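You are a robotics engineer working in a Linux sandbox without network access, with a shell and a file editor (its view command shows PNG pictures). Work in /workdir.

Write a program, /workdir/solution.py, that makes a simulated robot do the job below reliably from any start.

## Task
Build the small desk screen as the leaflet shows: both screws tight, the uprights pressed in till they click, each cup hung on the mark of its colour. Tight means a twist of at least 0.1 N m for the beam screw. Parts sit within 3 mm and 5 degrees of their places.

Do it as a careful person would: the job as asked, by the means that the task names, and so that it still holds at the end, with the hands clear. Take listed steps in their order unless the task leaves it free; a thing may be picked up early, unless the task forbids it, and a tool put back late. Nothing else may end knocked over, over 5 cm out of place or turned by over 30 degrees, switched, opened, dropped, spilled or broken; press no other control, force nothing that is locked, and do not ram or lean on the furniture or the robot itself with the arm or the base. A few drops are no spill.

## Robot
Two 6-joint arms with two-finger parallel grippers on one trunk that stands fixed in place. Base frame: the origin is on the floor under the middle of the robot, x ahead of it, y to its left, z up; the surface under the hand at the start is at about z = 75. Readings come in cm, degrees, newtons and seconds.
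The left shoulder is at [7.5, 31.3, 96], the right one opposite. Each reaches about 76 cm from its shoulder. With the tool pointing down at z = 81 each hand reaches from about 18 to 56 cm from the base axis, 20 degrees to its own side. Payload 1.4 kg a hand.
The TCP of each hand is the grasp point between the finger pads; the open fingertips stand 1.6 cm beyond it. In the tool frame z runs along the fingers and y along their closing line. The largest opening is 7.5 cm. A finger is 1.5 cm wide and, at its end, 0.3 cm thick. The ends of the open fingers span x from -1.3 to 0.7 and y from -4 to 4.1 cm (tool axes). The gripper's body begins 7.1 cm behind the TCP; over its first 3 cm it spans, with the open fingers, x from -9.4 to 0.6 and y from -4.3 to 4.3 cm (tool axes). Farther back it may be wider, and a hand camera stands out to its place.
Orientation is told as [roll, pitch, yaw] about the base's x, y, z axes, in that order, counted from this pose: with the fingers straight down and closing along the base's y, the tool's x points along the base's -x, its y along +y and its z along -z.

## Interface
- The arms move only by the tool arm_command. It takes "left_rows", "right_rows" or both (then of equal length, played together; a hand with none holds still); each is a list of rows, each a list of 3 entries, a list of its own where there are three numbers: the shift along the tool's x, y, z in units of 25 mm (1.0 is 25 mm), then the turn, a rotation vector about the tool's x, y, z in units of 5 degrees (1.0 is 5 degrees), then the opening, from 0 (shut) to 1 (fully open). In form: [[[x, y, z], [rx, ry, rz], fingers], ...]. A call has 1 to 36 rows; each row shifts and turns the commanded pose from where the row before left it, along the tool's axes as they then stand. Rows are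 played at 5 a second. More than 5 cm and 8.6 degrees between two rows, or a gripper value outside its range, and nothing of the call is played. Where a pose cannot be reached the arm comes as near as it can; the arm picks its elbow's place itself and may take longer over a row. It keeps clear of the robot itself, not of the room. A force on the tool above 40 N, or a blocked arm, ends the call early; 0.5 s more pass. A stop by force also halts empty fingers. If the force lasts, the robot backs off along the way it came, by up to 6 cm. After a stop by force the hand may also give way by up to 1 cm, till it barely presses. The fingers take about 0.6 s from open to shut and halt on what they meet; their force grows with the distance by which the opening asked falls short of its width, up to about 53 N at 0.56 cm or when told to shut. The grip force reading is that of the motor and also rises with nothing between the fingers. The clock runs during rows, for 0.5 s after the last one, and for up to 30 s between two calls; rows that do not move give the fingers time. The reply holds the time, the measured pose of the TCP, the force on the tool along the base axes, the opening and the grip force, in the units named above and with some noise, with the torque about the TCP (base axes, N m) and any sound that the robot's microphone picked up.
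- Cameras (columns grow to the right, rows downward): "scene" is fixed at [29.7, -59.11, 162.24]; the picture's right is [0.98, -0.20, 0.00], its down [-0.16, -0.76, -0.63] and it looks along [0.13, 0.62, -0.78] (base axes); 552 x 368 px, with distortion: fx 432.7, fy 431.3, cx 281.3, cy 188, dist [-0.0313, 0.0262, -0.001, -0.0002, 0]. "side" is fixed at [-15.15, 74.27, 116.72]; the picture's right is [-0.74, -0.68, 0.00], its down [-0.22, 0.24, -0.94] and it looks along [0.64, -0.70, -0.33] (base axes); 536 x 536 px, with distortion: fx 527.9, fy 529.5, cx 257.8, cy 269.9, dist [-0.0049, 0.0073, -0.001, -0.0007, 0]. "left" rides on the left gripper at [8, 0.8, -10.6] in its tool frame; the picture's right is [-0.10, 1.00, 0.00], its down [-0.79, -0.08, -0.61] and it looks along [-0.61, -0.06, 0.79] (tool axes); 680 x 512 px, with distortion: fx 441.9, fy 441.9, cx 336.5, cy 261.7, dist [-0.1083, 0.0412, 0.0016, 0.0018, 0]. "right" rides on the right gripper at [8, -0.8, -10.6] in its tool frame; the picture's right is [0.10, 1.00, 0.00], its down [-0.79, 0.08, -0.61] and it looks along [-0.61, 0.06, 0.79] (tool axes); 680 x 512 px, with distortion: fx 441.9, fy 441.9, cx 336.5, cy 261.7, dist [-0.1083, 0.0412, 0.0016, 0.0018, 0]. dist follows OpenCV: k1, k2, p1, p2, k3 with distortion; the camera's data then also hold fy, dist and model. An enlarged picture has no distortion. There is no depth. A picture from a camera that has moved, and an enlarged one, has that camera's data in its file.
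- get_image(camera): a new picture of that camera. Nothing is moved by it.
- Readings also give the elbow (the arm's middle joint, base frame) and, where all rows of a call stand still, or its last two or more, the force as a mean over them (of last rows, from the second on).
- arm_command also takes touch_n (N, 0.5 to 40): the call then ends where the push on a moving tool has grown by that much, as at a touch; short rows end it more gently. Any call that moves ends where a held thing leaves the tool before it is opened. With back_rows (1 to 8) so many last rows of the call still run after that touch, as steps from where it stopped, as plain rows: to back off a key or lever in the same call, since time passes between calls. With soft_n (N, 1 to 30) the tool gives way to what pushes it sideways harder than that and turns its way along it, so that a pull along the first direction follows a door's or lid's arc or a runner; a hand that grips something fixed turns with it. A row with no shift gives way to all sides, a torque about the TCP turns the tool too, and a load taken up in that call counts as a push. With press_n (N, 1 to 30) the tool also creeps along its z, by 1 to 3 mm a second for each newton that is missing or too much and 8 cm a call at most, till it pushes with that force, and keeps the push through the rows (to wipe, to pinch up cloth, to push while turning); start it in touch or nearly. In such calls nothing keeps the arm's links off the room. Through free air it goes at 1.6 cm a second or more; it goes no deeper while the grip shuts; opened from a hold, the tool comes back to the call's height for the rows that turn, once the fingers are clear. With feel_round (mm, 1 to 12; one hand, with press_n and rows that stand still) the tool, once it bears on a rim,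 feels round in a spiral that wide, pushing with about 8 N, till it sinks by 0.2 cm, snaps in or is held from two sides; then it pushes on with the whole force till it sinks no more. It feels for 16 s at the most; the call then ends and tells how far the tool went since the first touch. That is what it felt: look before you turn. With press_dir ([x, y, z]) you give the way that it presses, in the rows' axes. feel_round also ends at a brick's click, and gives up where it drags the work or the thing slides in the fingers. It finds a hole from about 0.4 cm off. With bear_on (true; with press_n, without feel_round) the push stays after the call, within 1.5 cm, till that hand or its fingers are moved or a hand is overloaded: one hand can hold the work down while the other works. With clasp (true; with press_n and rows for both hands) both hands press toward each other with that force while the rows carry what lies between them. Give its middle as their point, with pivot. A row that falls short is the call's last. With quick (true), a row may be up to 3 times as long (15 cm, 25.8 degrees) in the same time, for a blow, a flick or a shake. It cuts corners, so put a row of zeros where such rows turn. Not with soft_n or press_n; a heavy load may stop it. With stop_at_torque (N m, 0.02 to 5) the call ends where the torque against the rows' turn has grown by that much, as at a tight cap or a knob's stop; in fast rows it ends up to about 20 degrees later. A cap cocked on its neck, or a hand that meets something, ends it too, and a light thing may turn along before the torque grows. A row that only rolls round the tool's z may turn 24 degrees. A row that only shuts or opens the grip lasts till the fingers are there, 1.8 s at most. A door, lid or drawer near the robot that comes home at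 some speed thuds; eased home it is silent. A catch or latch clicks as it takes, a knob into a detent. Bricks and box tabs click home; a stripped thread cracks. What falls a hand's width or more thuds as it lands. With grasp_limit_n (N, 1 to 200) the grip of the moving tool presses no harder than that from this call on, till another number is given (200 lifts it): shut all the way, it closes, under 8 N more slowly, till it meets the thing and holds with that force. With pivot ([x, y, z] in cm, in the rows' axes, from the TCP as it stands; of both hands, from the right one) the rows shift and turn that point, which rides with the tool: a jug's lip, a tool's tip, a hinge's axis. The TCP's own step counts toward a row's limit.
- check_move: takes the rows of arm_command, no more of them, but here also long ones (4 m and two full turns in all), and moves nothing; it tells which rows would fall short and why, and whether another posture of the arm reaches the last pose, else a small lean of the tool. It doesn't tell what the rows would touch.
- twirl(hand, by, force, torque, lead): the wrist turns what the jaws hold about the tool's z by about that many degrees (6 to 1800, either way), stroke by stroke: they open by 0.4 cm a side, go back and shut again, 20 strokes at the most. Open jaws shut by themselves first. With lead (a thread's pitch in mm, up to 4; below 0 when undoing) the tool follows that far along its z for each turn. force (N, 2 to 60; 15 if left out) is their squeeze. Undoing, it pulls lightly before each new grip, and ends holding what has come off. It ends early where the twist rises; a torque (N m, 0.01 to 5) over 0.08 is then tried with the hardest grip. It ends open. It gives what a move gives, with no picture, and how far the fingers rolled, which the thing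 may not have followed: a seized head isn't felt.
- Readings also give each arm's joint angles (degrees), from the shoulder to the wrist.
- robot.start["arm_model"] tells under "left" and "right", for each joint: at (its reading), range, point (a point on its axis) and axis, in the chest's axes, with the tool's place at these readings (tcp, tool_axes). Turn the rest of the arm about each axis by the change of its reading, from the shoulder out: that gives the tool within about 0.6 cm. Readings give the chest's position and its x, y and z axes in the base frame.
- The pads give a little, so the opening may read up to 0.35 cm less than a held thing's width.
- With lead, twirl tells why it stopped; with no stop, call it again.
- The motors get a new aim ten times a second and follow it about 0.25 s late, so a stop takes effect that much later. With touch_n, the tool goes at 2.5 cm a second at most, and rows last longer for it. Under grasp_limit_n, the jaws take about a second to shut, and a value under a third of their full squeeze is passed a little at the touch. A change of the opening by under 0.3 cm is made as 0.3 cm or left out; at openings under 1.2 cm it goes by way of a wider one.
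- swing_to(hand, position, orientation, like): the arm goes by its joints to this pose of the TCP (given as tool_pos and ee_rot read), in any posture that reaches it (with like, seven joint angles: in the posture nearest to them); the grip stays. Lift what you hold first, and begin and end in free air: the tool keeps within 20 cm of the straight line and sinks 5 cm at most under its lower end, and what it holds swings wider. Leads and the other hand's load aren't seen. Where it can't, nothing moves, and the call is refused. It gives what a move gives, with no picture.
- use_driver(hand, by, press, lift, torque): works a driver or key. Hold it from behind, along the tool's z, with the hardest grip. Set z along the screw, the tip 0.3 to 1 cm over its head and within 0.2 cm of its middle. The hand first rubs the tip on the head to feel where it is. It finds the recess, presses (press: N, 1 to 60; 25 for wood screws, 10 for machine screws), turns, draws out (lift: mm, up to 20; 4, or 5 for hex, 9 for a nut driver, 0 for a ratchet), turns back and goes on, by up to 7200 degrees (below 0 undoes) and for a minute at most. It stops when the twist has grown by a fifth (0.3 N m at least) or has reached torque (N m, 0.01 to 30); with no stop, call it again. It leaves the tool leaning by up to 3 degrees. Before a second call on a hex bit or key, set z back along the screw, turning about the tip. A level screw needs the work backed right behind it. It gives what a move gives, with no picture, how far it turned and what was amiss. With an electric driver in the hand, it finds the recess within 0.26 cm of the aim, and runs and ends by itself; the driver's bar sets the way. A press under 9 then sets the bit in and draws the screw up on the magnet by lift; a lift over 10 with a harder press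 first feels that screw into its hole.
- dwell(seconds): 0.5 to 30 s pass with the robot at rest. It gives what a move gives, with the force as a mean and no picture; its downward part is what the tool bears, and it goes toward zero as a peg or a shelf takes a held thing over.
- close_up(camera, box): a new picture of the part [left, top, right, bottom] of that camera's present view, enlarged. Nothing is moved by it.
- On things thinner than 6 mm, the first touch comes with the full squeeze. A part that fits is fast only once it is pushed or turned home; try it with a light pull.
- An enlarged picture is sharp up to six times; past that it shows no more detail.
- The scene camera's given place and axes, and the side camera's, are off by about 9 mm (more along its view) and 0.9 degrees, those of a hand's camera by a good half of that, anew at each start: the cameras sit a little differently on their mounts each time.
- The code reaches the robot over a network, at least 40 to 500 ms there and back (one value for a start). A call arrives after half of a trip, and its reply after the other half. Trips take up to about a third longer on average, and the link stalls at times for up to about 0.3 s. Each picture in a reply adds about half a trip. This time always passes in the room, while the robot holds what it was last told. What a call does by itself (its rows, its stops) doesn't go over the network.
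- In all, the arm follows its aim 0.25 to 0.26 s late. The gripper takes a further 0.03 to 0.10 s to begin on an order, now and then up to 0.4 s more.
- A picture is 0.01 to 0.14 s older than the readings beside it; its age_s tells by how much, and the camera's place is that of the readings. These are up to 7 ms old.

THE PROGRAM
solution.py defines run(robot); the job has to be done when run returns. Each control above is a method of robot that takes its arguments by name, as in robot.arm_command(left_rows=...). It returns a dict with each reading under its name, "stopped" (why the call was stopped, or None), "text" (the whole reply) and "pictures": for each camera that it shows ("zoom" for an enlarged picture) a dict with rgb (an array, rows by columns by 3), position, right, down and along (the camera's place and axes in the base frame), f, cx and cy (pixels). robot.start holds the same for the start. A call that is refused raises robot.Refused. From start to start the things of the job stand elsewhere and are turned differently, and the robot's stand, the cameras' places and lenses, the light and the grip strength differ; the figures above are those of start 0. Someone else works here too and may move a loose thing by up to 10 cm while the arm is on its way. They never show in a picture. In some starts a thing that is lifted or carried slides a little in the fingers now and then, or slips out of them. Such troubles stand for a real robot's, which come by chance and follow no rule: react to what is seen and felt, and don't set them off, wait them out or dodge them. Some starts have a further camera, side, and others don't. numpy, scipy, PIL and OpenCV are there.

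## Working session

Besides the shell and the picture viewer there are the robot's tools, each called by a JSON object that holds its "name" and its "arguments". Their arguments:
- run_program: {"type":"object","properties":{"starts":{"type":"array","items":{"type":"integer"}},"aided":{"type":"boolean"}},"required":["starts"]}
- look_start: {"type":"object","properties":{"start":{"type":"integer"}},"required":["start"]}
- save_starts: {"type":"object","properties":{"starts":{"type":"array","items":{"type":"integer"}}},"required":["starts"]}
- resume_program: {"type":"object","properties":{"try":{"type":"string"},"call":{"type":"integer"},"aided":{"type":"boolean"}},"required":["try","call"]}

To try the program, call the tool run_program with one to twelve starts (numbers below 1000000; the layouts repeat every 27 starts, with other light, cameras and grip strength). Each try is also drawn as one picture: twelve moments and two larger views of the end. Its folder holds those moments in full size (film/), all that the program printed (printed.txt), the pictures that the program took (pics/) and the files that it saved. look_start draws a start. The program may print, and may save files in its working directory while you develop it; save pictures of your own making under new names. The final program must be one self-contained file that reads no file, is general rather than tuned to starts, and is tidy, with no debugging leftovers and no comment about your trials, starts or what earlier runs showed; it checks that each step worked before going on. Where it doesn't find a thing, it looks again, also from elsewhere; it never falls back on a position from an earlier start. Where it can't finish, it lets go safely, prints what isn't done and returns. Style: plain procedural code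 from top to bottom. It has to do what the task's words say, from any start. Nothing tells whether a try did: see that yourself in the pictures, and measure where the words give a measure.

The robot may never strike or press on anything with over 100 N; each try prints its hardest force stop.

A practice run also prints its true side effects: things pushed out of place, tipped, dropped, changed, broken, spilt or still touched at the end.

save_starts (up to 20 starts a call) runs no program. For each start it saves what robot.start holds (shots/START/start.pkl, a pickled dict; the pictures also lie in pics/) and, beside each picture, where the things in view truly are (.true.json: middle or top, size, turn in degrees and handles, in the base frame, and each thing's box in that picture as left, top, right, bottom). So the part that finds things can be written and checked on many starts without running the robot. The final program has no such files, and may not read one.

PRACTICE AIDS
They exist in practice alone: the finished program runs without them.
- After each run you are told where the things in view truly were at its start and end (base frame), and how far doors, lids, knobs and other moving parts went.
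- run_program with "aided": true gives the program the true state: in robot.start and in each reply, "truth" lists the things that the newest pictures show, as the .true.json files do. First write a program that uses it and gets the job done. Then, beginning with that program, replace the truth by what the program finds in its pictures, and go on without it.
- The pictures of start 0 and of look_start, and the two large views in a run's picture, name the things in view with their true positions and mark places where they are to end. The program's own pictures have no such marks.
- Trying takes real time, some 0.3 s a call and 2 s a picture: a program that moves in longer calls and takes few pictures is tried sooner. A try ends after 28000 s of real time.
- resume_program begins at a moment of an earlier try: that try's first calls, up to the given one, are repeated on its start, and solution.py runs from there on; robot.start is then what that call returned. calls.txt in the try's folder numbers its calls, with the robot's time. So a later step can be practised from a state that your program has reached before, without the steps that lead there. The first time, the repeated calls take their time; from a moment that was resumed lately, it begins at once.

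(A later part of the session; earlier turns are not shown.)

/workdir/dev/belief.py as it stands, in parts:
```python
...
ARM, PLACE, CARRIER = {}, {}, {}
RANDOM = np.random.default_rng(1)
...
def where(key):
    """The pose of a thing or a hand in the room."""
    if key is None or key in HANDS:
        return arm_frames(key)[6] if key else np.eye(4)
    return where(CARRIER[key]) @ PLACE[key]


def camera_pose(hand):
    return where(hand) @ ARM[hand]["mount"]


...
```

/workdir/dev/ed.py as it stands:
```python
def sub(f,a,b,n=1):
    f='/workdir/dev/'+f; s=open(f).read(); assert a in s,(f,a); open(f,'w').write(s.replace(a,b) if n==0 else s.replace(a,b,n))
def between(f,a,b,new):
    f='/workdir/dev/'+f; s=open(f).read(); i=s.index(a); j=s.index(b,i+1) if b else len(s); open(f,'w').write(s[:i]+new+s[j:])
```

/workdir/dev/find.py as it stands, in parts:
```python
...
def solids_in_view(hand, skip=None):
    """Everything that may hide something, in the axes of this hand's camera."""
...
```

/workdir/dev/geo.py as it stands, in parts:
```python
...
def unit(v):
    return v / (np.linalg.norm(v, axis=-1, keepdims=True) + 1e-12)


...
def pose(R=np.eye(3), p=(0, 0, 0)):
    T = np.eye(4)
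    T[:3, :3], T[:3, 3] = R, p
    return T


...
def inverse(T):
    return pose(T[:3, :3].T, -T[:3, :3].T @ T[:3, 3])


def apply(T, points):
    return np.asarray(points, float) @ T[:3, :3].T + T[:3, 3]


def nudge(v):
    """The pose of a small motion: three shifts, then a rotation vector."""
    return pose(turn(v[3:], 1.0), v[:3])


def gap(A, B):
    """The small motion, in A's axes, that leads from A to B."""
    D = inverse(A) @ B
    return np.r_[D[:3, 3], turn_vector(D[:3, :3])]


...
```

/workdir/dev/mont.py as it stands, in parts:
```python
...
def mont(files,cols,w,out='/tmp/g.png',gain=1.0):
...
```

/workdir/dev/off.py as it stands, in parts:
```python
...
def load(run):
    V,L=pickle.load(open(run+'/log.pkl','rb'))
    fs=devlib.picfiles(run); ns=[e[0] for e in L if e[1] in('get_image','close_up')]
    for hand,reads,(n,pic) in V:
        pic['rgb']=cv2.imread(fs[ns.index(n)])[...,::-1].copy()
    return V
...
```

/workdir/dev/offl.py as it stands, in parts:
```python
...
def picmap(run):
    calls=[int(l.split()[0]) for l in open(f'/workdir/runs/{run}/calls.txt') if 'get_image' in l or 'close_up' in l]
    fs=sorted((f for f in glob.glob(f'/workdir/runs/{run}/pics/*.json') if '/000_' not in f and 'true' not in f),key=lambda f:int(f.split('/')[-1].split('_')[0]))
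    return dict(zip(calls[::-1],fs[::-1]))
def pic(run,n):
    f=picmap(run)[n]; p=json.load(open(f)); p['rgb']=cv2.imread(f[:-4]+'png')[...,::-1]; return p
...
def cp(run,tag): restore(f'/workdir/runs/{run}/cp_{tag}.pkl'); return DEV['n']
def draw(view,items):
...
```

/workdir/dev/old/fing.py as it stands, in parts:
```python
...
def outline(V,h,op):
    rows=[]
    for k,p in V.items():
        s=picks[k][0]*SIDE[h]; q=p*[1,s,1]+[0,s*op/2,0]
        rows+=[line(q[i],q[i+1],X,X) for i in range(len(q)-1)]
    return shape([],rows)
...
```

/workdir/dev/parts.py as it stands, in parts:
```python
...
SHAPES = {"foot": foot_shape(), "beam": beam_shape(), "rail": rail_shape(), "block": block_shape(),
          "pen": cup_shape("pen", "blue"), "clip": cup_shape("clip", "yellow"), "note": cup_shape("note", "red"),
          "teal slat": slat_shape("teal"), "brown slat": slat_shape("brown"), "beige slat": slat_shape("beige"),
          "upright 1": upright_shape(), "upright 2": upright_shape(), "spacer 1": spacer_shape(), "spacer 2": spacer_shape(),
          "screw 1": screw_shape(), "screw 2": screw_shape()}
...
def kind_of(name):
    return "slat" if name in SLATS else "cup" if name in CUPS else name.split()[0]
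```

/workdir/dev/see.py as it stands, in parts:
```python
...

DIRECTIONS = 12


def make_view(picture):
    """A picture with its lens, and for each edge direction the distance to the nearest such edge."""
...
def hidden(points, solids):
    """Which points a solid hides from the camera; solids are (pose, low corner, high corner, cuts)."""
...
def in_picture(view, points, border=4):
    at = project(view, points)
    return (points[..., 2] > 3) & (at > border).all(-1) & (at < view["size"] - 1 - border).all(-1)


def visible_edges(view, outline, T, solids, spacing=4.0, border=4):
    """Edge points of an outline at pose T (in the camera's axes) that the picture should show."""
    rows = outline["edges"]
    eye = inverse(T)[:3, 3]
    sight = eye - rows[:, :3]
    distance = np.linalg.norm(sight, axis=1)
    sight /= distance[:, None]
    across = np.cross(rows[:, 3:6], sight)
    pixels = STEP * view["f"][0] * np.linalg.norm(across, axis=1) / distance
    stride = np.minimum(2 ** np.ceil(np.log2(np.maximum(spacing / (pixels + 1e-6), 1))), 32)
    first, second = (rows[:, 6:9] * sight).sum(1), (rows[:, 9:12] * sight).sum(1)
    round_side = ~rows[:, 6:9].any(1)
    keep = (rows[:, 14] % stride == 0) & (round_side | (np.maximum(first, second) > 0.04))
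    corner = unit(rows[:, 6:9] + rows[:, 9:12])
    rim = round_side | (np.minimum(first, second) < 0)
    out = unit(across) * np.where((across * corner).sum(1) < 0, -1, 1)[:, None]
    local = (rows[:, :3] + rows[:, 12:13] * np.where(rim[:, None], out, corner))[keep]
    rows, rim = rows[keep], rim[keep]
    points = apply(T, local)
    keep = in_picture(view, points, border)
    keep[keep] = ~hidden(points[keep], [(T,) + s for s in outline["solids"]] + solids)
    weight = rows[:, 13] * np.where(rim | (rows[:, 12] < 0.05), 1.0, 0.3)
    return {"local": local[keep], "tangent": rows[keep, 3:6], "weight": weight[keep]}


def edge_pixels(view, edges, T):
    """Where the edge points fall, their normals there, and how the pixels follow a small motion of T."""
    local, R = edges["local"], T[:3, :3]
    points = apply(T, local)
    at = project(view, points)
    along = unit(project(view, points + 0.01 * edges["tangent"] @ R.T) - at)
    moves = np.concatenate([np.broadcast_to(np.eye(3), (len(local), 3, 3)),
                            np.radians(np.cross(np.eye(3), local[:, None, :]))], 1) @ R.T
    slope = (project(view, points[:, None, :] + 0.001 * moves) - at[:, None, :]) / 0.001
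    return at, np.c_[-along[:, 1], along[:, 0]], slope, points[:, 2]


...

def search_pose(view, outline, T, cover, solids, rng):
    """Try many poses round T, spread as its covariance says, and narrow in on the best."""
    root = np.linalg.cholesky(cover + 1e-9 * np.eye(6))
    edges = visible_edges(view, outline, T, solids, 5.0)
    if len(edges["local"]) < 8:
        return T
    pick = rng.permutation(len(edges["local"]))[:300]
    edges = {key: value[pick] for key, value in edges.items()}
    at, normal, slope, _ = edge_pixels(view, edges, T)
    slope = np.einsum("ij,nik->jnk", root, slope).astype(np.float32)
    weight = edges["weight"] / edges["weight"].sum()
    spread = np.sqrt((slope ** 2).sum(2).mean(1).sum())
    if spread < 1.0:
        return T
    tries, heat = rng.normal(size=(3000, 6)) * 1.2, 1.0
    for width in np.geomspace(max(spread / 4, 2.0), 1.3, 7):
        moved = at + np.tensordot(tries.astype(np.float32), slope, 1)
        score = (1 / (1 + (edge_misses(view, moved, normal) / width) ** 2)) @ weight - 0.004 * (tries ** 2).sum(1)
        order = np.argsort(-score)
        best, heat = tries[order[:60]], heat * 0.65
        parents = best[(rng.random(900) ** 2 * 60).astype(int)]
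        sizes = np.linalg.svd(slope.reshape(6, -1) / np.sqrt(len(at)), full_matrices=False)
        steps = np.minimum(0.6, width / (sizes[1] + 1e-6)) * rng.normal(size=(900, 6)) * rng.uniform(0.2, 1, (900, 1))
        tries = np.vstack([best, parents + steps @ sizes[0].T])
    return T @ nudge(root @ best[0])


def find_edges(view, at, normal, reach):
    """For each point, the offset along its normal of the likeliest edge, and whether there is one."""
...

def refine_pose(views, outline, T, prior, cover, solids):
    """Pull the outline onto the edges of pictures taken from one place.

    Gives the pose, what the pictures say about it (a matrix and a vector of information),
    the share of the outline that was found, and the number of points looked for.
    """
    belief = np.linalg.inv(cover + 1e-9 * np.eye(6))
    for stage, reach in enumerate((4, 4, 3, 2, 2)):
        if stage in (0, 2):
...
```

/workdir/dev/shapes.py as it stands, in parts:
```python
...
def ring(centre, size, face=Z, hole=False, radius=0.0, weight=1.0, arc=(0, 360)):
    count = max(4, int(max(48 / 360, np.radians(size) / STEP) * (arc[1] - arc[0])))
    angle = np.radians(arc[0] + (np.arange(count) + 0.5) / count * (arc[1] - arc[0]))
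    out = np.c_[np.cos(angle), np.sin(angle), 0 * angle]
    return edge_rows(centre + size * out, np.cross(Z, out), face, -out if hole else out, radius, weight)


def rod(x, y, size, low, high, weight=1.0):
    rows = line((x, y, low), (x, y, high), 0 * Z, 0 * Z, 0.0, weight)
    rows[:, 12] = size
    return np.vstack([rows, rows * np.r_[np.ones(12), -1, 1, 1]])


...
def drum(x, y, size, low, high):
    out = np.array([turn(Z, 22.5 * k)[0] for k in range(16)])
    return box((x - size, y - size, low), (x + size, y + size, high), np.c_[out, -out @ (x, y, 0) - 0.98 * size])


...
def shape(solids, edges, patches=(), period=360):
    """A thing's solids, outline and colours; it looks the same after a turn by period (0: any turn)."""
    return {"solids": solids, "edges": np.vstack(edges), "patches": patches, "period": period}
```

```bash
cd /workdir/dev; grep -h "STROKE" ../runs/035_start1/trace.txt | cut -c1-130 | sed -n '1,3p;13,22p;34,42p'; echo; grep -h "STROKE" ../runs/035_start5/trace.txt | cut -c1-130 | sed -n '14,20p;32,40p'; echo; grep -n "STROKE" ../runs/035_start4/trace.txt | cut -c1-140 | sed -n '10,22p'
```

```text
STROKE h 0.41 ((80.90 4.00)) w 0.96 [0.05 0.02] head [0.29 0.11 1.80]
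STROKE h 0.40 ((80.80 -113.00)) w 0.94 [0.09 -0.00] head [0.26 0.09 1.90]
STROKE h 0.37 ((80.80 129.00)) w 0.96 [0.05 0.06] head [0.29 0.10 1.87]
STROKE h 0.04 ((80.50 18.00)) w 0.91 [0.09 0.04] head [0.18 0.10 1.81]
STROKE h 0.01 ((80.40 -104.00)) w 0.91 [0.08 0.03] head [0.20 0.09 1.80]
STROKE h 0.00 ((80.40 148.00)) w 0.91 [0.04 0.04] head [0.10 0.12 1.78]
STROKE h -0.02 ((80.40 65.00)) w 0.91 [0.20 0.18] head [0.13 0.10 1.73]
STROKE h -0.03 ((80.40 65.00)) w 0.91 [0.18 0.17 0.27] head [0.39 0.07 1.80]
STROKE h -0.02 ((80.40 64.00)) w 0.91 [0.15 0.12 0.32] head [0.45 0.08 1.78]
STROKE h 0.46 ((80.90 -5.00) (80.40 64.00)) w 0.94 [0.08 0.05] head [0.52 0.05 1.74]
STROKE h 0.42 ((80.80 -131.00) (80.40 64.00)) w 0.94 [0.04 0.04] head [0.47 0.05 1.77]
STROKE h 0.39 ((80.80 108.00) (80.40 64.00)) w 0.96 [0.04 0.01] head [0.40 0.06 1.75]
STROKE h 0.36 ((80.80 -11.00) (80.40 64.00)) w 0.94 [0.03 0.06] head [0.37 0.04 1.79]
STROKE h -0.02 ((80.40 97.00) (80.40 65.00)) w 0.94 [-0.01 0.19 0.18] head [0.43 0.03 1.81]
STROKE h -0.01 ((80.40 98.00) (80.40 65.00)) w 0.94 [-0.08 0.24 0.15] head [0.44 0.06 1.84]
STROKE h -0.00 ((80.40 78.00) (80.40 65.00)) w 0.88 [0.25 0.06 0.22] head [0.27 0.06 1.72]
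STROKE h 0.00 ((80.40 59.00) (80.40 65.00)) w 0.91 [0.29 0.24 0.13] head [0.40 0.09 1.76]

STROKE h 0.01 ((80.40 -109.00)) w 0.89 [0.02 0.01] head [0.14 -0.01 1.79]
STROKE h -0.01 ((80.40 127.00)) w 0.90 [0.07 0.13] head [0.26 -0.01 1.74]
STROKE h -0.01 ((80.40 104.00)) w 0.90 [0.01 0.13 0.17] head [0.37 -0.01 1.83]
STROKE h -0.00 ((80.40 69.00)) w 0.91 [0.19 0.22 0.29] head [0.34 -0.00 1.83]
STROKE h 0.00 ((80.40 68.00)) w 0.91 [0.16 0.18 0.33] head [0.44 0.02 1.78]
STROKE h 0.49 ((80.90 21.00) (80.40 68.00)) w 0.95 [0.04 0.04] head [0.37 -0.03 1.90]
STROKE h 0.45 ((80.80 -99.00) (80.40 68.00)) w 0.93 [0.06 0.06] head [0.39 -0.00 1.85]
STROKE h 0.02 ((80.40 -102.00) (80.40 68.00)) w 0.91 [0.04 0.05] head [0.29 0.00 1.74]
STROKE h 0.00 ((80.40 135.00) (80.40 68.00)) w 0.89 [0.10 0.11] head [0.28 -0.00 1.71]
STROKE h -0.00 ((80.40 106.00) (80.40 68.00)) w 0.93 [0.17 0.22 0.23] head [0.43 0.01 1.81]
STROKE h 0.00 ((80.40 105.00) (80.40 68.00)) w 0.93 [0.09 0.19 0.24] head [0.40 0.04 1.82]

1155:STROKE h 0.21 ((80.60 110.00)) w 0.94 [0.06 0.03] head [-0.50 -0.27 1.83]
1173:STROKE h 0.21 ((80.50 -14.00)) w 0.88 [0.04 0.02] head [-0.43 -0.26 1.88]
1189:STROKE h 0.15 ((80.50 -138.00)) w 0.91 [0.07 0.06] head [-0.36 -0.25 1.83]
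1201:STROKE h 0.14 ((80.50 100.00)) w 0.94 [0.06 0.06] head [-0.39 -0.28 1.86]
1215:STROKE h 0.13 ((80.40 -18.00)) w 0.91 [0.07 0.05] head [-0.49 -0.28 1.87]
1229:STROKE h 0.05 ((80.40 -146.00)) w 0.91 [0.05 0.21] head [-0.43 -0.25 1.91]
1246:STROKE h 0.06 ((80.40 180.00)) w 0.91 [0.25 0.27 0.20] head [0.02 -0.40 1.78]
1257:STROKE h 0.05 ((80.40 176.00)) w 0.91 [0.20 0.30 0.27] head [0.09 -0.41 1.77]
```

```bash
cd /workdir/dev; n=$(grep -n "STROKE" ../runs/035_start5/trace.txt | sed -n '5p' | cut -d: -f1); sed -n "$((n)),$((n+34))p" ../runs/035_start5/trace.txt | cut -c1-170
```

```text
STROKE h 0.31 ((80.70 -111.00)) w 0.93 [0.05 0.04] head [0.23 0.00 1.79]
  track left 16 miss [-0.02 -0.21 0.29 -0.26 -0.34 -0.44]
   follow left foot 123 0.98 1.70 [-0.09 -0.05 -0.02 -0.06 0.07 0.04] 
   follow left spacer 1 46 0.95 0.33 [0.00 -0.01 0.00 0.00 -0.01 0.01] 
   follow left beam 203 0.96 3.58 [0.03 -0.00 0.02 -0.02 0.01 -0.10] 
   follow left screw 1 185 0.96 0.07 [-0.00 -0.00 0.01 0.01 0.01 0.00] 
  SHOW 627 left 2 t 967.10
   settle left [0.07 0.16 -0.06 0.00 0.02 0.55]
    pulse left [0.45 0.00 0.00 0.11 0.11 0.05] got [0.37 0.03 -0.02 0.16 0.09 0.03] thr [1.07 1.18 1.00 0.50 1.25 0.71]
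   settle left [0.06 0.06 -0.06 -0.10 -0.02 0.44]
  track left 9 miss [0.01 0.22 -0.03 -0.05 0.24 0.27]
  track left 9 miss [0.02 -0.02 -0.10 0.01 0.07 0.22]
STROKE h 0.28 ((80.70 130.00)) w 0.95 [0.07 0.01] head [0.21 0.01 1.76]
  track left 16 miss [-0.04 -0.12 0.17 0.03 -0.52 -0.61]
   follow left foot 122 0.94 0.98 [-0.06 -0.02 -0.03 -0.03 0.05 0.01] 
   follow left spacer 1 49 0.91 0.34 [-0.01 -0.01 0.00 0.01 -0.01 0.00] 
   follow left beam 189 0.98 3.80 [0.04 0.00 0.02 -0.02 0.01 -0.10] 
   follow left screw 1 185 0.95 0.05 [-0.00 -0.00 0.00 0.02 0.01 0.01] 
  SHOW 638 left 2 t 984.70
   settle left [0.22 0.09 -0.05 -0.11 -0.35 0.81]
    pulse left [0.00 0.00 0.00 -0.33 0.45 0.05] got [-0.01 -0.00 0.00 -0.29 0.50 0.13] thr [1.09 1.18 1.00 1.02 1.19 0.62]
   settle left [0.02 0.01 -0.05 -0.42 0.14 0.65]
  track left 9 miss [0.06 0.18 0.06 -0.21 -0.03 -0.01]
  track left 9 miss [0.05 0.06 -0.26 0.22 -0.12 0.19]
STROKE h 0.25 ((80.70 16.00)) w 0.93 [0.08 0.04] head [0.26 -0.00 1.74]
  track left 16 miss [0.01 -0.08 0.13 -0.02 -0.29 -0.51]
   follow left foot 120 0.98 1.41 [-0.06 -0.01 -0.05 -0.02 0.04 0.04] 
   follow left spacer 1 49 0.96 0.43 [0.00 -0.01 0.00 0.01 -0.01 -0.00] 
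   follow left beam 178 0.95 6.37 [0.02 0.02 0.02 -0.02 0.03 -0.07] 
   follow left screw 1 181 0.98 0.20 [0.00 -0.00 -0.01 0.01 0.01 0.00] 
  SHOW 649 left 2 t 1002.00
   settle left [0.36 0.09 -0.05 -0.17 -0.65 0.77]
    pulse left [0.00 0.00 0.00 -0.45 0.45 0.07] got [-0.01 -0.05 0.04 -0.69 0.50 0.10] thr [1.09 1.18 1.00 0.79 1.14 0.57]
   settle left [0.01 0.09 -0.08 -0.28 0.22 0.63]
    pulse left [0.00 0.18 0.00 0.00 0.25 -0.22] got [0.02 0.10 -0.11 0.08 0.08 -0.20] thr [1.09 1.39 1.00 0.79 1.26 0.82]
```

```bash
cd /workdir/dev; cat ../runs/03*/trace.txt ../runs/02*/trace.txt | grep "^REPLY" | cut -d' ' -f3- | sed 's/[-0-9.]\+/#/g' | cut -c1-260 | sort | uniq -c | sort -rn | head -40
```

```text
    348 arm_command left hand out of reach, approached as far as the arm can: row # (row #: the arm would meet the other arm; short by # cm and # degrees) | hardest press of base, trunk or arm so far: # N
    214 arm_command hardest press of base, trunk or arm so far: # N
     24 arm_command stopped in row # (left hand): the held thing left the tool; the commanded pose is now the measured one
     23 swing_to hardest press of base, trunk or arm so far: # N
     15 arm_command left hand out of reach, approached as far as the arm can: row # (row #: joint # at its end (# is at the shoulder); short by # cm and # degrees)
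     13 arm_command left hand out of reach, approached as far as the arm can: row # (row #: the arm would meet the other arm; short by # cm and # degrees) | the right forearm leant on something, up to # N
      9 arm_command stopped in row # (left hand): the torque grew by the amount asked; the commanded pose is now the measured one
      9 arm_command heard: snap
      8 arm_command stops so far: #, the hardest at # N
      6 arm_command stopped in row # (right hand): the arm was blocked; the commanded pose is now the measured one
      6 arm_command left hand out of reach, approached as far as the arm can: row # (row #: the arm would meet the other arm; short by # cm and # degrees)
      5 arm_command left hand out of reach, approached as far as the arm can: row # (row #: joint #, # at its end (# is at the shoulder); short by # cm and # degrees) | hardest press of base, trunk or arm so far: # N
      4 twirl fingers rolled: # | strokes: # | stopped: the jaws are shut, and hold nothing
      4 swing_to stops so far: #, the hardest at # N
      2 arm_command the right forearm leant on something, up to # N | hardest press of base, trunk or arm so far: # N
      2 arm_command stopped in row # (left hand): the force on the tool passed its limit at # N (the readings are from after the stop); the commanded pose is now the measured one
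      2 arm_command stopped in row # (left hand): the arm was blocked; the commanded pose is now the measured one
      2 arm_command left hand out of reach, approached as far as the arm can: row # (row #: joint #, # at its end (# is at the shoulder); short by # cm and # degrees) | the right forearm leant on something, up to # N | hardest press of base, trunk or arm so far: # N
      2 arm_command heard: thud
      1 twirl fingers rolled: # | strokes: # | stopped: the grip shut on nothing
      1 arm_command the left tool went since the first touch: [#, #, #]
      1 arm_command the left forearm leant on something, up to # N | hardest press of base, trunk or arm so far: # N | stopped in row # (left hand): the arm was blocked (forearm on the robot's body); the commanded pose is now the measured one
      1 arm_command the left forearm leant on something, up to # N | hardest press of base, trunk or arm so far: # N
      1 arm_command stops so far: #, the hardest at # N | stopped in row # (left hand): the held thing left the tool; the commanded pose is now the measured one
      1 arm_command stops so far: #, the hardest at # N | stopped in row # (left hand): the force on the tool passed its limit at # N (the readings are from after the stop); the commanded pose is now the measured one
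      1 arm_command stopped in row # (right hand): the force on the tool passed its limit at # N (the readings are from after the stop); the commanded pose is now the measured one
      1 arm_command left hand out of reach, approached as far as the arm can: row # (row #: joint # at its end (# is at the shoulder); short by # cm and # degrees) | the right forearm leant on something, up to # N
```

```bash
cd /workdir/dev; mkdir -p old035 && cp *.py old035/ && python3 - <<'E'
import ed
ed.between('see.py','''    corner = unit(rows[:, 6:9] + rows[:, 9:12])
    rim = round_side''','''def edge_pixels''','''    corner = unit(rows[:, 6:9] + rows[:, 9:12])
    rim = round_side | (np.minimum(first, second) < 0)
    out = unit(across) * np.where((across * corner).sum(1) < 0, -1, 1)[:, None]
    nearness = np.clip(rows[:, 12] / (distance * np.linalg.norm(across, axis=1) + 1e-6), -0.9, 0.9)[:, None]
    out = np.sqrt(1 - nearness ** 2) * out + nearness * np.cross(unit(across), rows[:, 3:6])
    out = (np.where(rim[:, None], out, corner) * np.where(rows[:, 12:13] < 0, -1, 1))[keep]
    rows, rim = rows[keep], rim[keep]
    local = rows[:, :3] + abs(rows[:, 12:13]) * out
    points = apply(T, local)
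    keep = in_picture(view, points, border)
    keep[keep] = ~hidden(points[keep], [(T,) + s for s in outline["solids"]] + solids)
    weight = rows[:, 13] * np.where(rim | (rows[:, 12] < 0.05), 1.0, 0.3)
    return {"local": local[keep], "tangent": rows[keep, 3:6], "out": out[keep], "weight": weight[keep]}


''')
ed.sub('see.py','''def search_pose(''','''def telling_weights(weight, rows, cover):
    """Weights that sum to one, half of them going by how much each point alone tells about the pose."""
    spread = np.linalg.inv(rows.T @ (rows * weight[:, None]) + np.linalg.inv(cover))
    leverage = weight * (rows @ spread * rows).sum(1)
    return (weight / weight.sum() + leverage / leverage.sum()) / 2


def search_pose(''')
ed.sub('see.py','''    weight = edges["weight"] / edges["weight"].sum()
''','''    weight = telling_weights(edges["weight"], np.einsum("jnk,nk->nj", slope, normal), np.eye(6) / 20)
''')
ed.between('see.py','def refine_pose(',None,'''def measure_edges(view, edges, T, reach):
    """A table of edge points: how each follows the pose and a swelling of the thing, its offset, its weight in the fit,
    its weight in the outline and whether it was found."""
    at, normal, slope, depth = edge_pixels(view, edges, T)
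    scale = view["f"][0] / depth
    offset, there, sharp = find_edges(view, at, normal, int(reach * np.clip(np.median(scale) / 40, 1, 2)))
    rows = np.einsum("nik,nk->ni", slope, normal)
    error = np.hypot(0.35, 0.012 * scale)
    width = np.maximum(0.4 * reach, 2 * error)
    weight = edges["weight"] * there * sharp / (1 + (offset / width) ** 2) ** 2 / error ** 2 * np.minimum(0.25, 3.3 / scale)
    found = there & (abs(offset) < np.maximum(1.2, 2.5 * error))
    return np.c_[rows, (rows[:, :3] * edges["out"]).sum(1), offset, weight, edges["weight"], found]


def refine_pose(views, outline, T, prior, cover, solids):
    """Pull the outline onto the edges of pictures taken from one place.

    Gives the pose, what the pictures say about it (a matrix and a vector of information),
    the share of the outline that was found, and the number of points looked for.
    """
    belief = np.linalg.inv(cover + 1e-9 * np.eye(6))
    for stage, reach in enumerate((4, 4, 3, 2, 2)):
        if stage in (0, 2):
            shown = [(view, visible_edges(view, outline, T, solids)) for view in views]
        tables = [measure_edges(view, edges, T, reach) for view, edges in shown if len(edges["local"]) > 3]
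        if not tables:
            return prior, np.zeros((6, 6)), np.zeros(6), 0.0, 0
        table = np.vstack(tables)
        sums = table[:, :7].T @ (table[:, :8] * table[:, 8:9])
        sums = sums[:6] - np.outer(sums[:6, 6], sums[6]) / (sums[6, 6] + 1 / SWELLING ** 2)
        matrix, vector = sums[:, :6], sums[:, 7]
        step = np.linalg.solve(matrix + belief, vector + belief @ gap(T, prior))
        T, vector = T @ nudge(step), vector - matrix @ step
    share = telling_weights(table[:, 9], table[:, :6], np.diag(np.repeat([0.05, 0.4], 3) ** 2)) @ table[:, 10]
    return T, matrix, vector, share, len(table)
''')
ed.sub('see.py','DIRECTIONS = 12\n','DIRECTIONS = 12\nSWELLING = 0.02\n')
E
cat > t18.py <<'E'
from offl import *
import sys
# free fits of held part and support in own camera and watcher at the 'entered' checkpoints
for run in sorted(glob.glob('/workdir/runs/035_start*'))+sorted(glob.glob('/workdir/runs/03[0-4]_start*')):
  run=run.split('/')[-1]
  for f in sorted(glob.glob(f'/workdir/runs/{run}/cp_entered_{sys.argv[1]}*.pkl')):
    tag=f.split('cp_')[1][:-4]; name=tag[8:]; n=cp(run,tag); pm=picmap(run)
    ns=[k for k in sorted(pm) if k<=n][-8:]
    sets=[]
    for k in ns:
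        if 'zoom' not in pm[k]: sets.append([pm[k].split('_')[-1][:-5],k])
        elif sets: sets[-1].append(k)
    for s in sets[-2:]:
        hand=s[0]; views=[make_view(pic(run,k)) for k in s[1:]]; R={}; out=[]
        sup={'spacer':'foot','beam':'foot','screw':'beam','upright':'beam','slat':'upright 1','rail':'upright 1','cup':'rail'}[kind_of(name)]
        for nm in (sup,name):
            T0=inverse(camera_pose(hand))@where(nm); T=T0; sol=solids_in_view(hand,nm); cov=np.diag([.3,.3,.3,1.5,1.5,1.5])**2
            for _ in range(3): T,M,_,share,c=refine_pose(views,SHAPES[nm],T,T0,cov,sol)
            out+=[f'{share:.2f}/{c}',gap(T0,T)]; sd=np.sqrt(np.diag(np.linalg.inv(M+np.linalg.inv(cov))))
        print(run[-8:],name,'own' if CARRIER[name]==hand else 'wat',*out,sd)
E
python3 t18.py spacer; python3 t18.py '*slat'
```

```text
5_start1 spacer 1 own 0.73/239 [-0.01 -0.01  0.   -0.    0.01 -0.03] 0.82/192 [-0.12 -0.02 -0.21 -0.99  1.5   0.  ] [0.07 0.1  0.08 0.37 0.36 1.5 ]
5_start1 spacer 1 wat 0.80/275 [-0.01  0.01  0.03  0.09 -0.05  0.02] 0.95/223 [-0.02 -0.03 -0.02 -0.23 -0.01  0.  ] [0.13 0.06 0.11 0.33 0.28 1.5 ]
5_start1 spacer 2 own 0.98/265 [ 0.12  0.    0.04 -0.    0.28  0.02] 0.93/207 [-0.09 -0.1   0.   -0.18  0.19 -0.  ] [0.11 0.01 0.04 0.26 0.83 1.5 ]
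5_start1 spacer 2 wat 0.90/286 [-0.02 -0.01 -0.01  0.01 -0.03  0.06] 0.93/186 [ 0.03  0.03  0.02 -0.01 -0.38  0.  ] [0.11 0.11 0.1  0.4  0.28 1.5 ]
5_start2 spacer 1 own 0.87/246 [-0.01 -0.02  0.   -0.14  0.08 -0.06] 0.40/282 [-0.05  0.01  0.03 -1.    1.16  0.  ] [0.13 0.06 0.03 0.42 0.36 1.5 ]
5_start2 spacer 1 wat 0.84/233 [-0.01 -0.01  0.05  0.26  0.08  0.06] 0.91/291 [ 0.   -0.03 -0.01  0.42 -0.2   0.  ] [0.1  0.02 0.11 0.32 0.27 1.5 ]
5_start2 spacer 2 own 1.00/127 [-0.02 -0.03 -0.01  0.07 -0.13  0.17] 0.92/301 [-0.18  0.06  0.11  0.54  2.27  0.  ] [0.07 0.03 0.07 0.29 0.31 1.5 ]
5_start2 spacer 2 wat 0.54/186 [ 0.04  0.01  0.05 -0.98  0.19  0.04] 0.79/139 [-0.01 -0.01  0.01 -0.38  0.37  0.  ] [0.14 0.09 0.19 0.78 0.72 1.5 ]
5_start3 spacer 1 own 0.90/227 [-0.01 -0.01  0.01 -0.19  0.05 -0.  ] 0.59/276 [-0.19 -0.1  -0.03  0.49  0.36 -0.  ] [0.08 0.06 0.08 0.44 0.57 1.5 ]
5_start3 spacer 1 wat 0.81/236 [ 0.    0.    0.05  0.02  0.   -0.01] 0.98/230 [-0.   -0.01 -0.   -0.3  -0.12 -0.  ] [0.12 0.03 0.12 0.34 0.27 1.5 ]
5_start4 spacer 1 own 0.98/202 [-0.02  0.03  0.03 -0.1  -0.08  0.03] 0.84/316 [-0.13  0.04 -0.02 -0.15  0.16  0.  ] [0.1  0.04 0.03 0.18 0.15 1.5 ]
5_start4 spacer 1 wat 0.68/274 [ 0.    0.01  0.06  0.11 -0.21  0.13] 0.99/202 [-0.02 -0.   -0.05 -0.09 -0.52 -0.  ] [0.14 0.03 0.11 0.39 0.47 1.5 ]
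5_start4 spacer 2 own 0.97/176 [-0.04  0.    0.01  0.01 -0.07 -0.08] 0.91/306 [-0.1  -0.1   0.02 -1.72  1.67 -0.  ] [0.08 0.03 0.05 0.24 0.23 1.5 ]
5_start4 spacer 2 wat 0.69/251 [ 0.02 -0.01  0.01 -0.58  0.15 -0.05] 1.00/200 [-0.    0.    0.    0.02  0.08  0.  ] [0.07 0.1  0.13 0.42 0.37 1.5 ]
5_start5 spacer 1 own 0.99/188 [-0.03  0.05  0.03 -0.13 -0.14  0.11] 0.97/292 [-0.04  0.01 -0.01  0.07  0.09  0.  ] [0.09 0.04 0.04 0.18 0.16 1.5 ]
5_start5 spacer 1 wat 0.97/276 [ 0.    0.    0.01  0.12 -0.02  0.04] 0.98/197 [ 0.    0.01 -0.01 -0.08 -0.16 -0.  ] [0.15 0.08 0.06 0.32 0.32 1.5 ]
5_start5 spacer 2 own 0.99/235 [ 0.06  0.01  0.03 -0.08  0.19  0.09] 0.96/300 [ 0.   -0.03  0.   -0.06  0.03  0.  ] [0.1  0.03 0.03 0.17 0.14 1.5 ]
5_start5 spacer 2 wat 0.95/232 [ 0.01  0.02  0.05  0.16 -0.13  0.06] 0.99/176 [ 0.01  0.04  0.02  0.36 -0.08  0.  ] [0.04 0.1  0.15 0.38 0.34 1.5 ]
5_start6 spacer 1 own 0.94/268 [ 0.02 -0.01  0.01  0.02  0.05 -0.02] 0.55/294 [-0.21 -0.07 -0.02  0.4  -0.7   0.  ] [0.1  0.02 0.05 0.29 0.44 1.5 ]
5_start6 spacer 1 wat 0.94/252 [ 0.06  0.01  0.12  1.07 -0.36  0.08] 0.94/293 [-0.02 -0.01 -0.02 -0.31  0.01  0.  ] [0.08 0.04 0.09 0.3  0.24 1.5 ]
5_start6 spacer 2 own 1.00/190 [ 0.1  -0.02  0.06  0.16  0.34 -0.05] 0.93/310 [-0.01  0.02  0.    0.08 -0.08  0.  ] [0.1  0.03 0.04 0.19 0.16 1.5 ]
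5_start6 spacer 2 wat 0.94/213 [ 0.05  0.01  0.03 -0.12 -0.12  0.1 ] 0.99/240 [ 0.07  0.04  0.04  0.1  -0.04  0.  ] [0.14 0.03 0.09 0.28 0.21 1.5 ]
5_start1 brown slat own 0.70/25 [ 0.03  0.   -0.02  0.06  0.05  0.18] 0.70/177 [-0.01 -0.02 -0.   -0.1   0.21 -0.2 ] [0.3  0.06 0.17 0.88 0.62 0.18]
5_start1 brown slat wat 0.92/556 [-0.04  0.    0.09  0.65  0.41 -0.3 ] 0.66/578 [-0.   -0.3   0.17  0.27 -0.47 -0.43] [0.04 0.05 0.02 0.73 0.21 0.33]
5_start5 beige slat own 0.00/0 [0. 0. 0. 0. 0. 0.] 0.98/67 [ 0.   -0.01  0.02 -0.01  0.09 -0.04] [0.3  0.11 0.27 1.4  1.42 0.27]
5_start5 beige slat wat 0.87/428 [0.1  0.15 0.1  0.12 0.01 1.02] 0.47/635 [-0.01  0.09  0.08 -0.6  -0.21  0.43] [0.06 0.05 0.04 0.59 0.34 0.4 ]
5_start5 brown slat own 0.87/22 [ 0.   -0.02  0.   -0.21 -0.09  0.61] 0.73/176 [ 0.01  0.   -0.   -0.01 -0.25  0.02] [0.3  0.11 0.17 1.4  0.63 0.18]
5_start5 brown slat wat 0.75/443 [-0.04  0.08  0.03  0.68  0.38 -0.95] 0.67/586 [-0.02 -0.28  0.19 -0.    0.07 -0.05] [0.03 0.06 0.04 0.61 0.22 0.3 ]
2_start0 brown slat own 0.00/0 [0. 0. 0. 0. 0. 0.] 0.56/63 [-0.   -0.01 -0.01  0.02 -0.01 -0.2 ] [0.3  0.11 0.27 1.41 1.5  0.31]
2_start0 brown slat wat 0.80/327 [ 0.08  0.02  0.12 -0.43  0.63  1.27] 0.70/491 [ 0.04  0.02  0.02 -0.02 -0.03  0.04] [0.06 0.09 0.09 0.56 0.2  0.19]
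3_start0 beige slat own 0.00/0 [0. 0. 0. 0. 0. 0.] 0.95/63 [ 0.    0.01  0.08 -0.02  0.35  0.06] [0.3  0.11 0.24 1.41 1.38 0.25]
3_start0 beige slat wat 0.95/383 [ 0.18  0.06  0.24 -0.6   1.06  0.78] 0.70/359 [-0.03 -0.02 -0.05  0.5   0.19 -0.18] [0.06 0.09 0.1  0.62 0.26 0.2 ]
3_start0 teal slat own 0.00/0 [0. 0. 0. 0. 0. 0.] 0.74/95 [ 0.   -0.02 -0.14 -0.17 -0.47 -0.27] [0.3  0.04 0.25 0.36 1.41 0.32]
3_start0 teal slat wat 0.90/327 [ 0.21  0.03  0.17 -0.43  0.75  0.54] 0.56/231 [ 0.07  0.03 -0.01 -0.68 -0.34  0.09] [0.14 0.1  0.11 0.88 0.27 0.19]
```

```bash
cd /workdir/dev; cat > t19.py <<'E'
from offl import *
import sys
def picsets(run,n):
    pm=picmap(run); sets=[]
    for k in [k for k in sorted(pm) if k<=n][-8:]:
        if 'zoom' not in pm[k]: sets.append([pm[k].split('_')[-1][:-5],k])
        elif sets: sets[-1].append(k)
    return sets[-2:]
def fitdraw(run,tag,which,names,free=1):
    n=cp(run,tag); s=picsets(run,n)[which]; hand=s[0]; views=[make_view(pic(run,k)) for k in s[1:]]; R=[]
    for nm in names:
        T0=inverse(camera_pose(hand))@where(nm); T=T0; sol=solids_in_view(hand,nm); cov=np.diag([.3,.3,.3,1.5,1.5,1.5])**2*free
        for _ in range(3): T,M,_,share,c=refine_pose(views,SHAPES[nm],T,T0,cov,sol)
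        print(nm,share,c,gap(T0,T)); R.append((SHAPES[nm],T,sol))
    return [draw(v,R) for v in views]
if __name__=='__main__':
    ims=fitdraw('035_start6','entered_spacer 1',0,['foot','spacer 1'])+fitdraw('035_start2','entered_spacer 1',0,['foot','spacer 1'])
    mont.mont(ims,2,680)
E
python3 t19.py
```

```text
foot 0.9357728848805202 268 [ 0.02 -0.01  0.01  0.02  0.05 -0.02]
spacer 1 0.5481003036083321 294 [-0.21 -0.07 -0.02  0.4  -0.7   0.  ]
foot 0.8738084512220816 246 [-0.01 -0.02  0.   -0.14  0.08 -0.06]
spacer 1 0.39858182949772086 282 [-0.05  0.01  0.03 -1.    1.16  0.  ]
```

View /tmp/g.png

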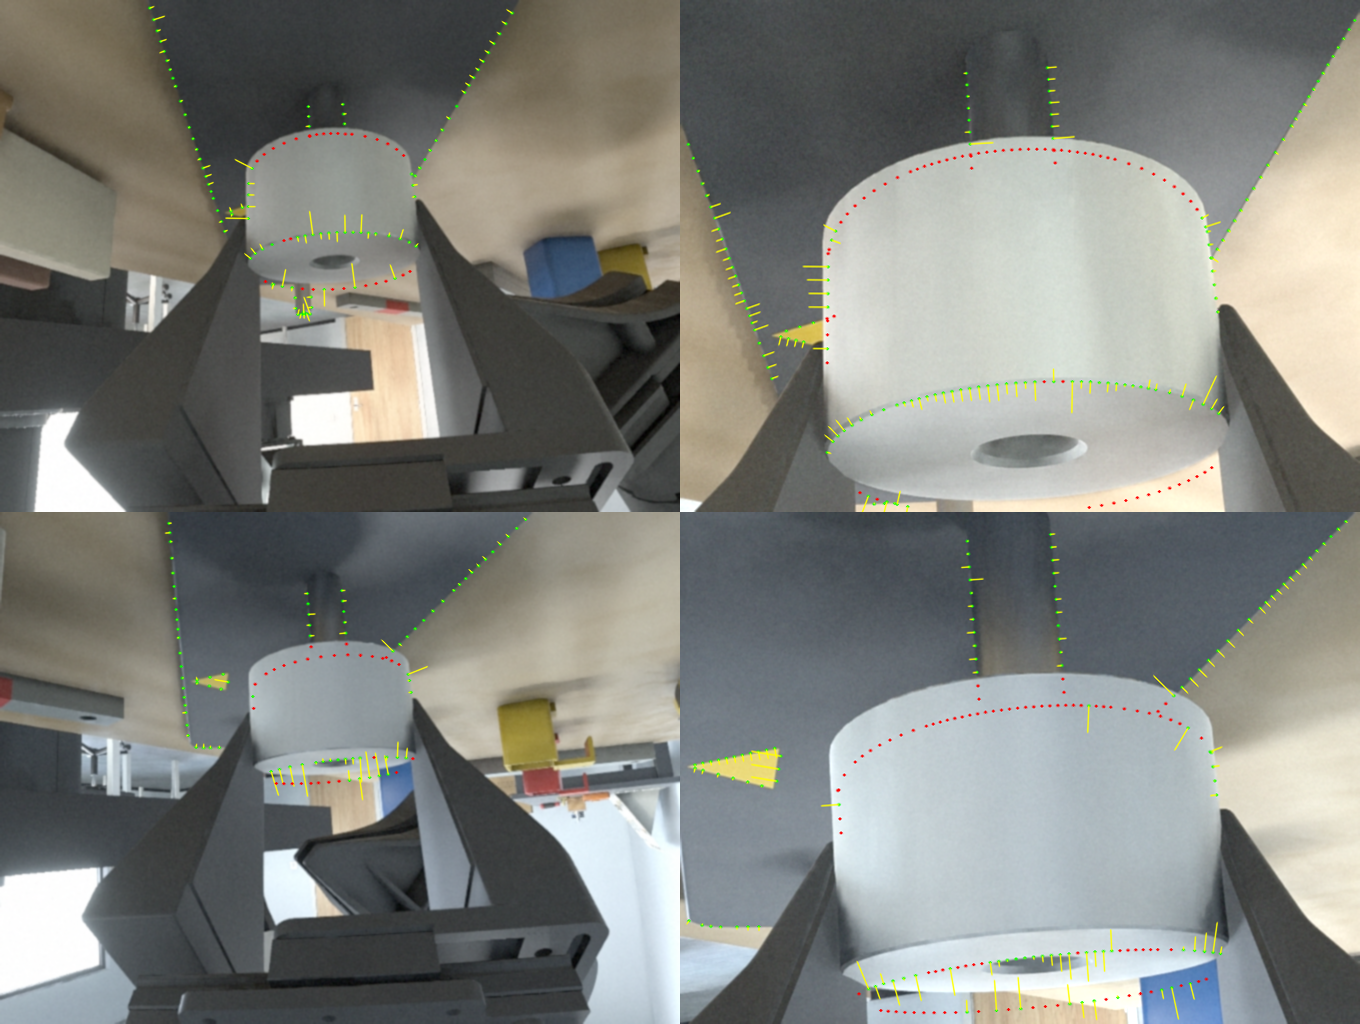

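```bash
cd /workdir/dev; cat > cal1.py <<'E'
# gather free fits of all things in the pictures at checkpoints
from t19 import *
import sys,time
runs=[r.split('/')[-1] for r in sorted(glob.glob('/workdir/runs/035_start*'))+sorted(glob.glob('/workdir/runs/03[0-4]_start*'))]
part=int(sys.argv[1]); out=[]; cv2.setNumThreads(1)
for run in runs[part::2]:
  pm=picmap(run)
  for f in sorted(glob.glob(f'/workdir/runs/{run}/cp_*.pkl')):
    tag=f.split('cp_')[1][:-4]
    try: n=cp(run,tag)
    except Exception as e: continue
    sets=picsets(run,n)
    for s in sets:
        if n-s[-1]>5: continue
        hand=s[0]; views=[make_view(pic(run,k)) for k in s[1:]]
        for nm in list(PLACE):
            T0=inverse(camera_pose(hand))@where(nm); sol=solids_in_view(hand,nm); cov=np.diag([.2,.2,.2,1.2,1.2,1.2])**2
            if np.linalg.norm(T0[:3,3])>38 or len(visible_edges(views[0],SHAPES[nm],T0,sol)['local'])<15: continue
            T=search_pose(views[0],SHAPES[nm],T0,cov,sol,RANDOM)
            for _ in range(2): T,M,_,share,c=refine_pose(views,SHAPES[nm],T,T0,cov,sol)
            out.append(dict(run=run,tag=tag,set=s,name=nm,T0=T0,T=T,sol=sol,share=share,count=c,own=CARRIER[nm]==hand))
  print(run,len(out),flush=True)
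pickle.dump(out,open(f'/tmp/cal{part}.pkl','wb'))
E
(OMP_NUM_THREADS=1 python3 cal1.py 0 > /tmp/c0.txt 2>&1 &); OMP_NUM_THREADS=1 python3 cal1.py 1; sleep 20; cat /tmp/c0.txt
```

```text
035_start2 122
035_start4 187
035_start6 258
031_start0 258
033_start0 304
035_start1 123
035_start3 163
035_start5 277
030_start0 300
032_start0 356
034_start0 416
```

```bash
cd /workdir/dev; cat > cal2.py <<'E'
from t19 import *
import sys,see
D=sum((pickle.load(open(f'/tmp/cal{p}.pkl','rb')) for p in (0,1)),[])
def vis(view,o,T,sol):
    rows=o['edges'].copy(); w=rows[:,13].copy(); rows[:,13]=np.arange(len(rows))+1; rows[:,13]*=10
    e=visible_edges(view,dict(o,edges=rows),T,sol); e0=visible_edges(view,o,T,sol)
    idx=np.round(e['weight']/(e0['weight']/np.maximum(1e-9,1))*0).astype(int)
    k=np.where(abs(e['weight']/10-np.round(e['weight']/10))<1e-6,1,0)
    return e0,e
def local_pts(rows,T):
    eye=inverse(T)[:3,3]; sight=eye-rows[:,:3]; distance=np.linalg.norm(sight,axis=1); sight/=distance[:,None]
    across=np.cross(rows[:,3:6],sight); first,second=(rows[:,6:9]*sight).sum(1),(rows[:,9:12]*sight).sum(1)
    rs=~rows[:,6:9].any(1); corner=unit(rows[:,6:9]+rows[:,9:12]); rim=rs|(np.minimum(first,second)<0)
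    out=unit(across)*np.where((across*corner).sum(1)<0,-1,1)[:,None]
    k=np.clip(rows[:,12]/(distance*np.linalg.norm(across,axis=1)+1e-6),-.9,.9)[:,None]
    out=np.sqrt(1-k**2)*out+k*np.cross(unit(across),rows[:,3:6])
    return rows[:,:3]+rows[:,12:13]*np.where(rim[:,None],out,corner)
from scipy.spatial import cKDTree
VIEWS={}
def views_of(d):
    key=(d['run'],tuple(d['set']))
    if key not in VIEWS:
        vs=[make_view(pic(d['run'],k)) for k in d['set'][1:]]
        for v in vs: v['reach']=None; v['smooth']=v['smooth'].astype(np.float16)
        VIEWS[key]=vs
    return [dict(v,smooth=v['smooth'].astype(np.float32)) for v in VIEWS[key]]
def calibrate(kind,make,P,prior,least=0.6,its=4,maxn=70):
    ds=[d for d in D if kind_of(d['name'])==kind or d['name']==kind]; ds=[d for d in ds if d['share']>least and d['count']>60]
    ds=sorted(ds,key=lambda d:-d['count']*(1+RANDOM.random()))[:maxn]
    keys=list(P); p0=np.array([P[k] for k in keys]); p=p0.copy(); sd=np.array([prior.get(k,0.06) for k in keys])
    for it in range(its):
        o=make(**dict(zip(keys,p))); rows=o['edges']; per=[]
        for j in range(len(keys)):
            for h in (1e-4,-1e-4):
                q=p.copy(); q[j]+=h; r=make(**dict(zip(keys,q)))['edges']
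                if len(r)==len(rows): break
            per.append((r,h))
        H=np.diag(1/sd**2); g=H@(p0-p); shares=[]; rms=[]
        for d in ds:
            views=views_of(d); cov=np.diag([.3,.3,.3,2,2,2])**2
            d['T'],_,_,share,c=refine_pose(views,o,d['T'],d['T'],cov,d['sol']); shares.append(share); d['share2']=share
            T=d['T']; L=local_pts(rows,T); tree=cKDTree(np.c_[L,0.01*rows[:,3:6]]); dL=np.array([(local_pts(r,T)-L)/h for r,h in per])
            A=[];b=[];w=[]
            for v in views:
                e=visible_edges(v,o,T,d['sol'])
                if len(e['local'])<4: continue
                t=measure_edges(v,e,T,3); idx=tree.query(np.c_[e['local'],0.01*e['tangent']])[1]
                A.append(np.c_[t[:,:6],np.einsum('nk,jnk->nj',t[:,:3],dL[:,idx])]); b.append(t[:,7]); w.append(t[:,8])
            A=np.vstack(A); b=np.concatenate(b); w=np.concatenate(w); rms.append(np.sqrt((w*b*b).sum()/w.sum()))
            M=A.T@(A*w[:,None]); v=A.T@(b*w); Mi=np.linalg.inv(M[:6,:6]+np.linalg.inv(cov))
            H+=M[6:,6:]-M[6:,:6]@Mi@M[:6,6:]; g+=v[6:]-M[6:,:6]@Mi@v[:6]
        print(kind,len(ds),'share',np.mean(shares).round(3),'rms',np.mean(rms).round(3))
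        p=p+np.linalg.solve(H,g)
    print({k:(round(a,3),round(b,3),round(c,3)) for k,a,b,c in zip(keys,p0.tolist(),p.tolist(),np.sqrt(np.diag(np.linalg.inv(H))).tolist())})
    return make(**dict(zip(keys,p))),ds
def sample(o,ds,n=4,key=None,zoom=True):
    ds=sorted(ds,key=key or (lambda d:RANDOM.random()))[:n]; ims=[]
    for d in ds:
        vs=views_of(d); print(d['run'],d['tag'],d['set'],d['name'],round(d.get('share2',0),2)); ims.append(draw(vs[-1 if zoom else 0],[(o,d['T'],d['sol'])]))
    mont.mont(ims,2,680)
if __name__=='__main__':
    for k in sorted({kind_of(d['name']) for d in D}):
        s=np.array([d['share'] for d in D if kind_of(d['name'])==k]); print(k,len(s),np.percentile(s,[5,25,50,75]))
E
python3 cal2.py; cat > cal3.py <<'E'
from cal2 import *
def spacer(R,H,top,bot,hole,hb):
    edges=[ring((0,0,H),R,radius=top),ring((0,0,0),R,-Z,radius=bot,weight=0.5),rod(0,0,R,0,3),ring((0,0,H),hole,hole=True)]
    return shape([drum(0,0,2.6,0,3)],edges,[],0)
o,ds=calibrate('spacer',spacer,dict(R=2.6,H=3,top=0.06,bot=0.2,hole=0.72,hb=0),dict(R=0.002,top=0.1,bot=0.1,hole=0.1))
sample(o,ds,6)
E
python3 cal3.py
```

```text
beam 99 [0.47 0.9  0.97 0.99]
block 26 [0.43 0.9  0.95 0.98]
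cup 89 [0.33 0.74 0.83 0.9 ]
foot 109 [0.53 0.83 0.92 0.98]
rail 51 [0.36 0.82 0.93 1.  ]
screw 49 [0.45 0.75 0.88 0.93]
slat 165 [0.43 0.87 0.95 0.99]
spacer 81 [0.64 0.85 0.94 0.98]
upright 51 [0.52 0.83 0.91 0.95]
spacer 49 share 0.911 rms 0.454
spacer 49 share 0.942 rms 0.423
spacer 49 share 0.951 rms 0.396
spacer 49 share 0.954 rms 0.38
{'R': (2.6, 2.6, 0.002), 'H': (3.0, 2.985, 0.014), 'top': (0.06, 0.058, 0.01), 'bot': (0.2, 0.043, 0.025), 'hole': (0.72, 0.75, 0.003), 'hb': (0.0, 0.0, 0.06)}
035_start1 entered_beam ['left', 482, 483, 484] spacer 1 0.76
035_start4 entered_spacer 2 ['left', 336, 337] spacer 2 0.97
035_start6 entered_beam ['left', 382, 383, 384] spacer 1 0.98
035_start1 entered_screw 1 ['left', 556, 557] spacer 1 0.98
035_start2 done_spacer 1 ['left', 449, 450] spacer 1 1.0
035_start6 entered_screw 1 ['left', 440, 441] spacer 1 0.82
```

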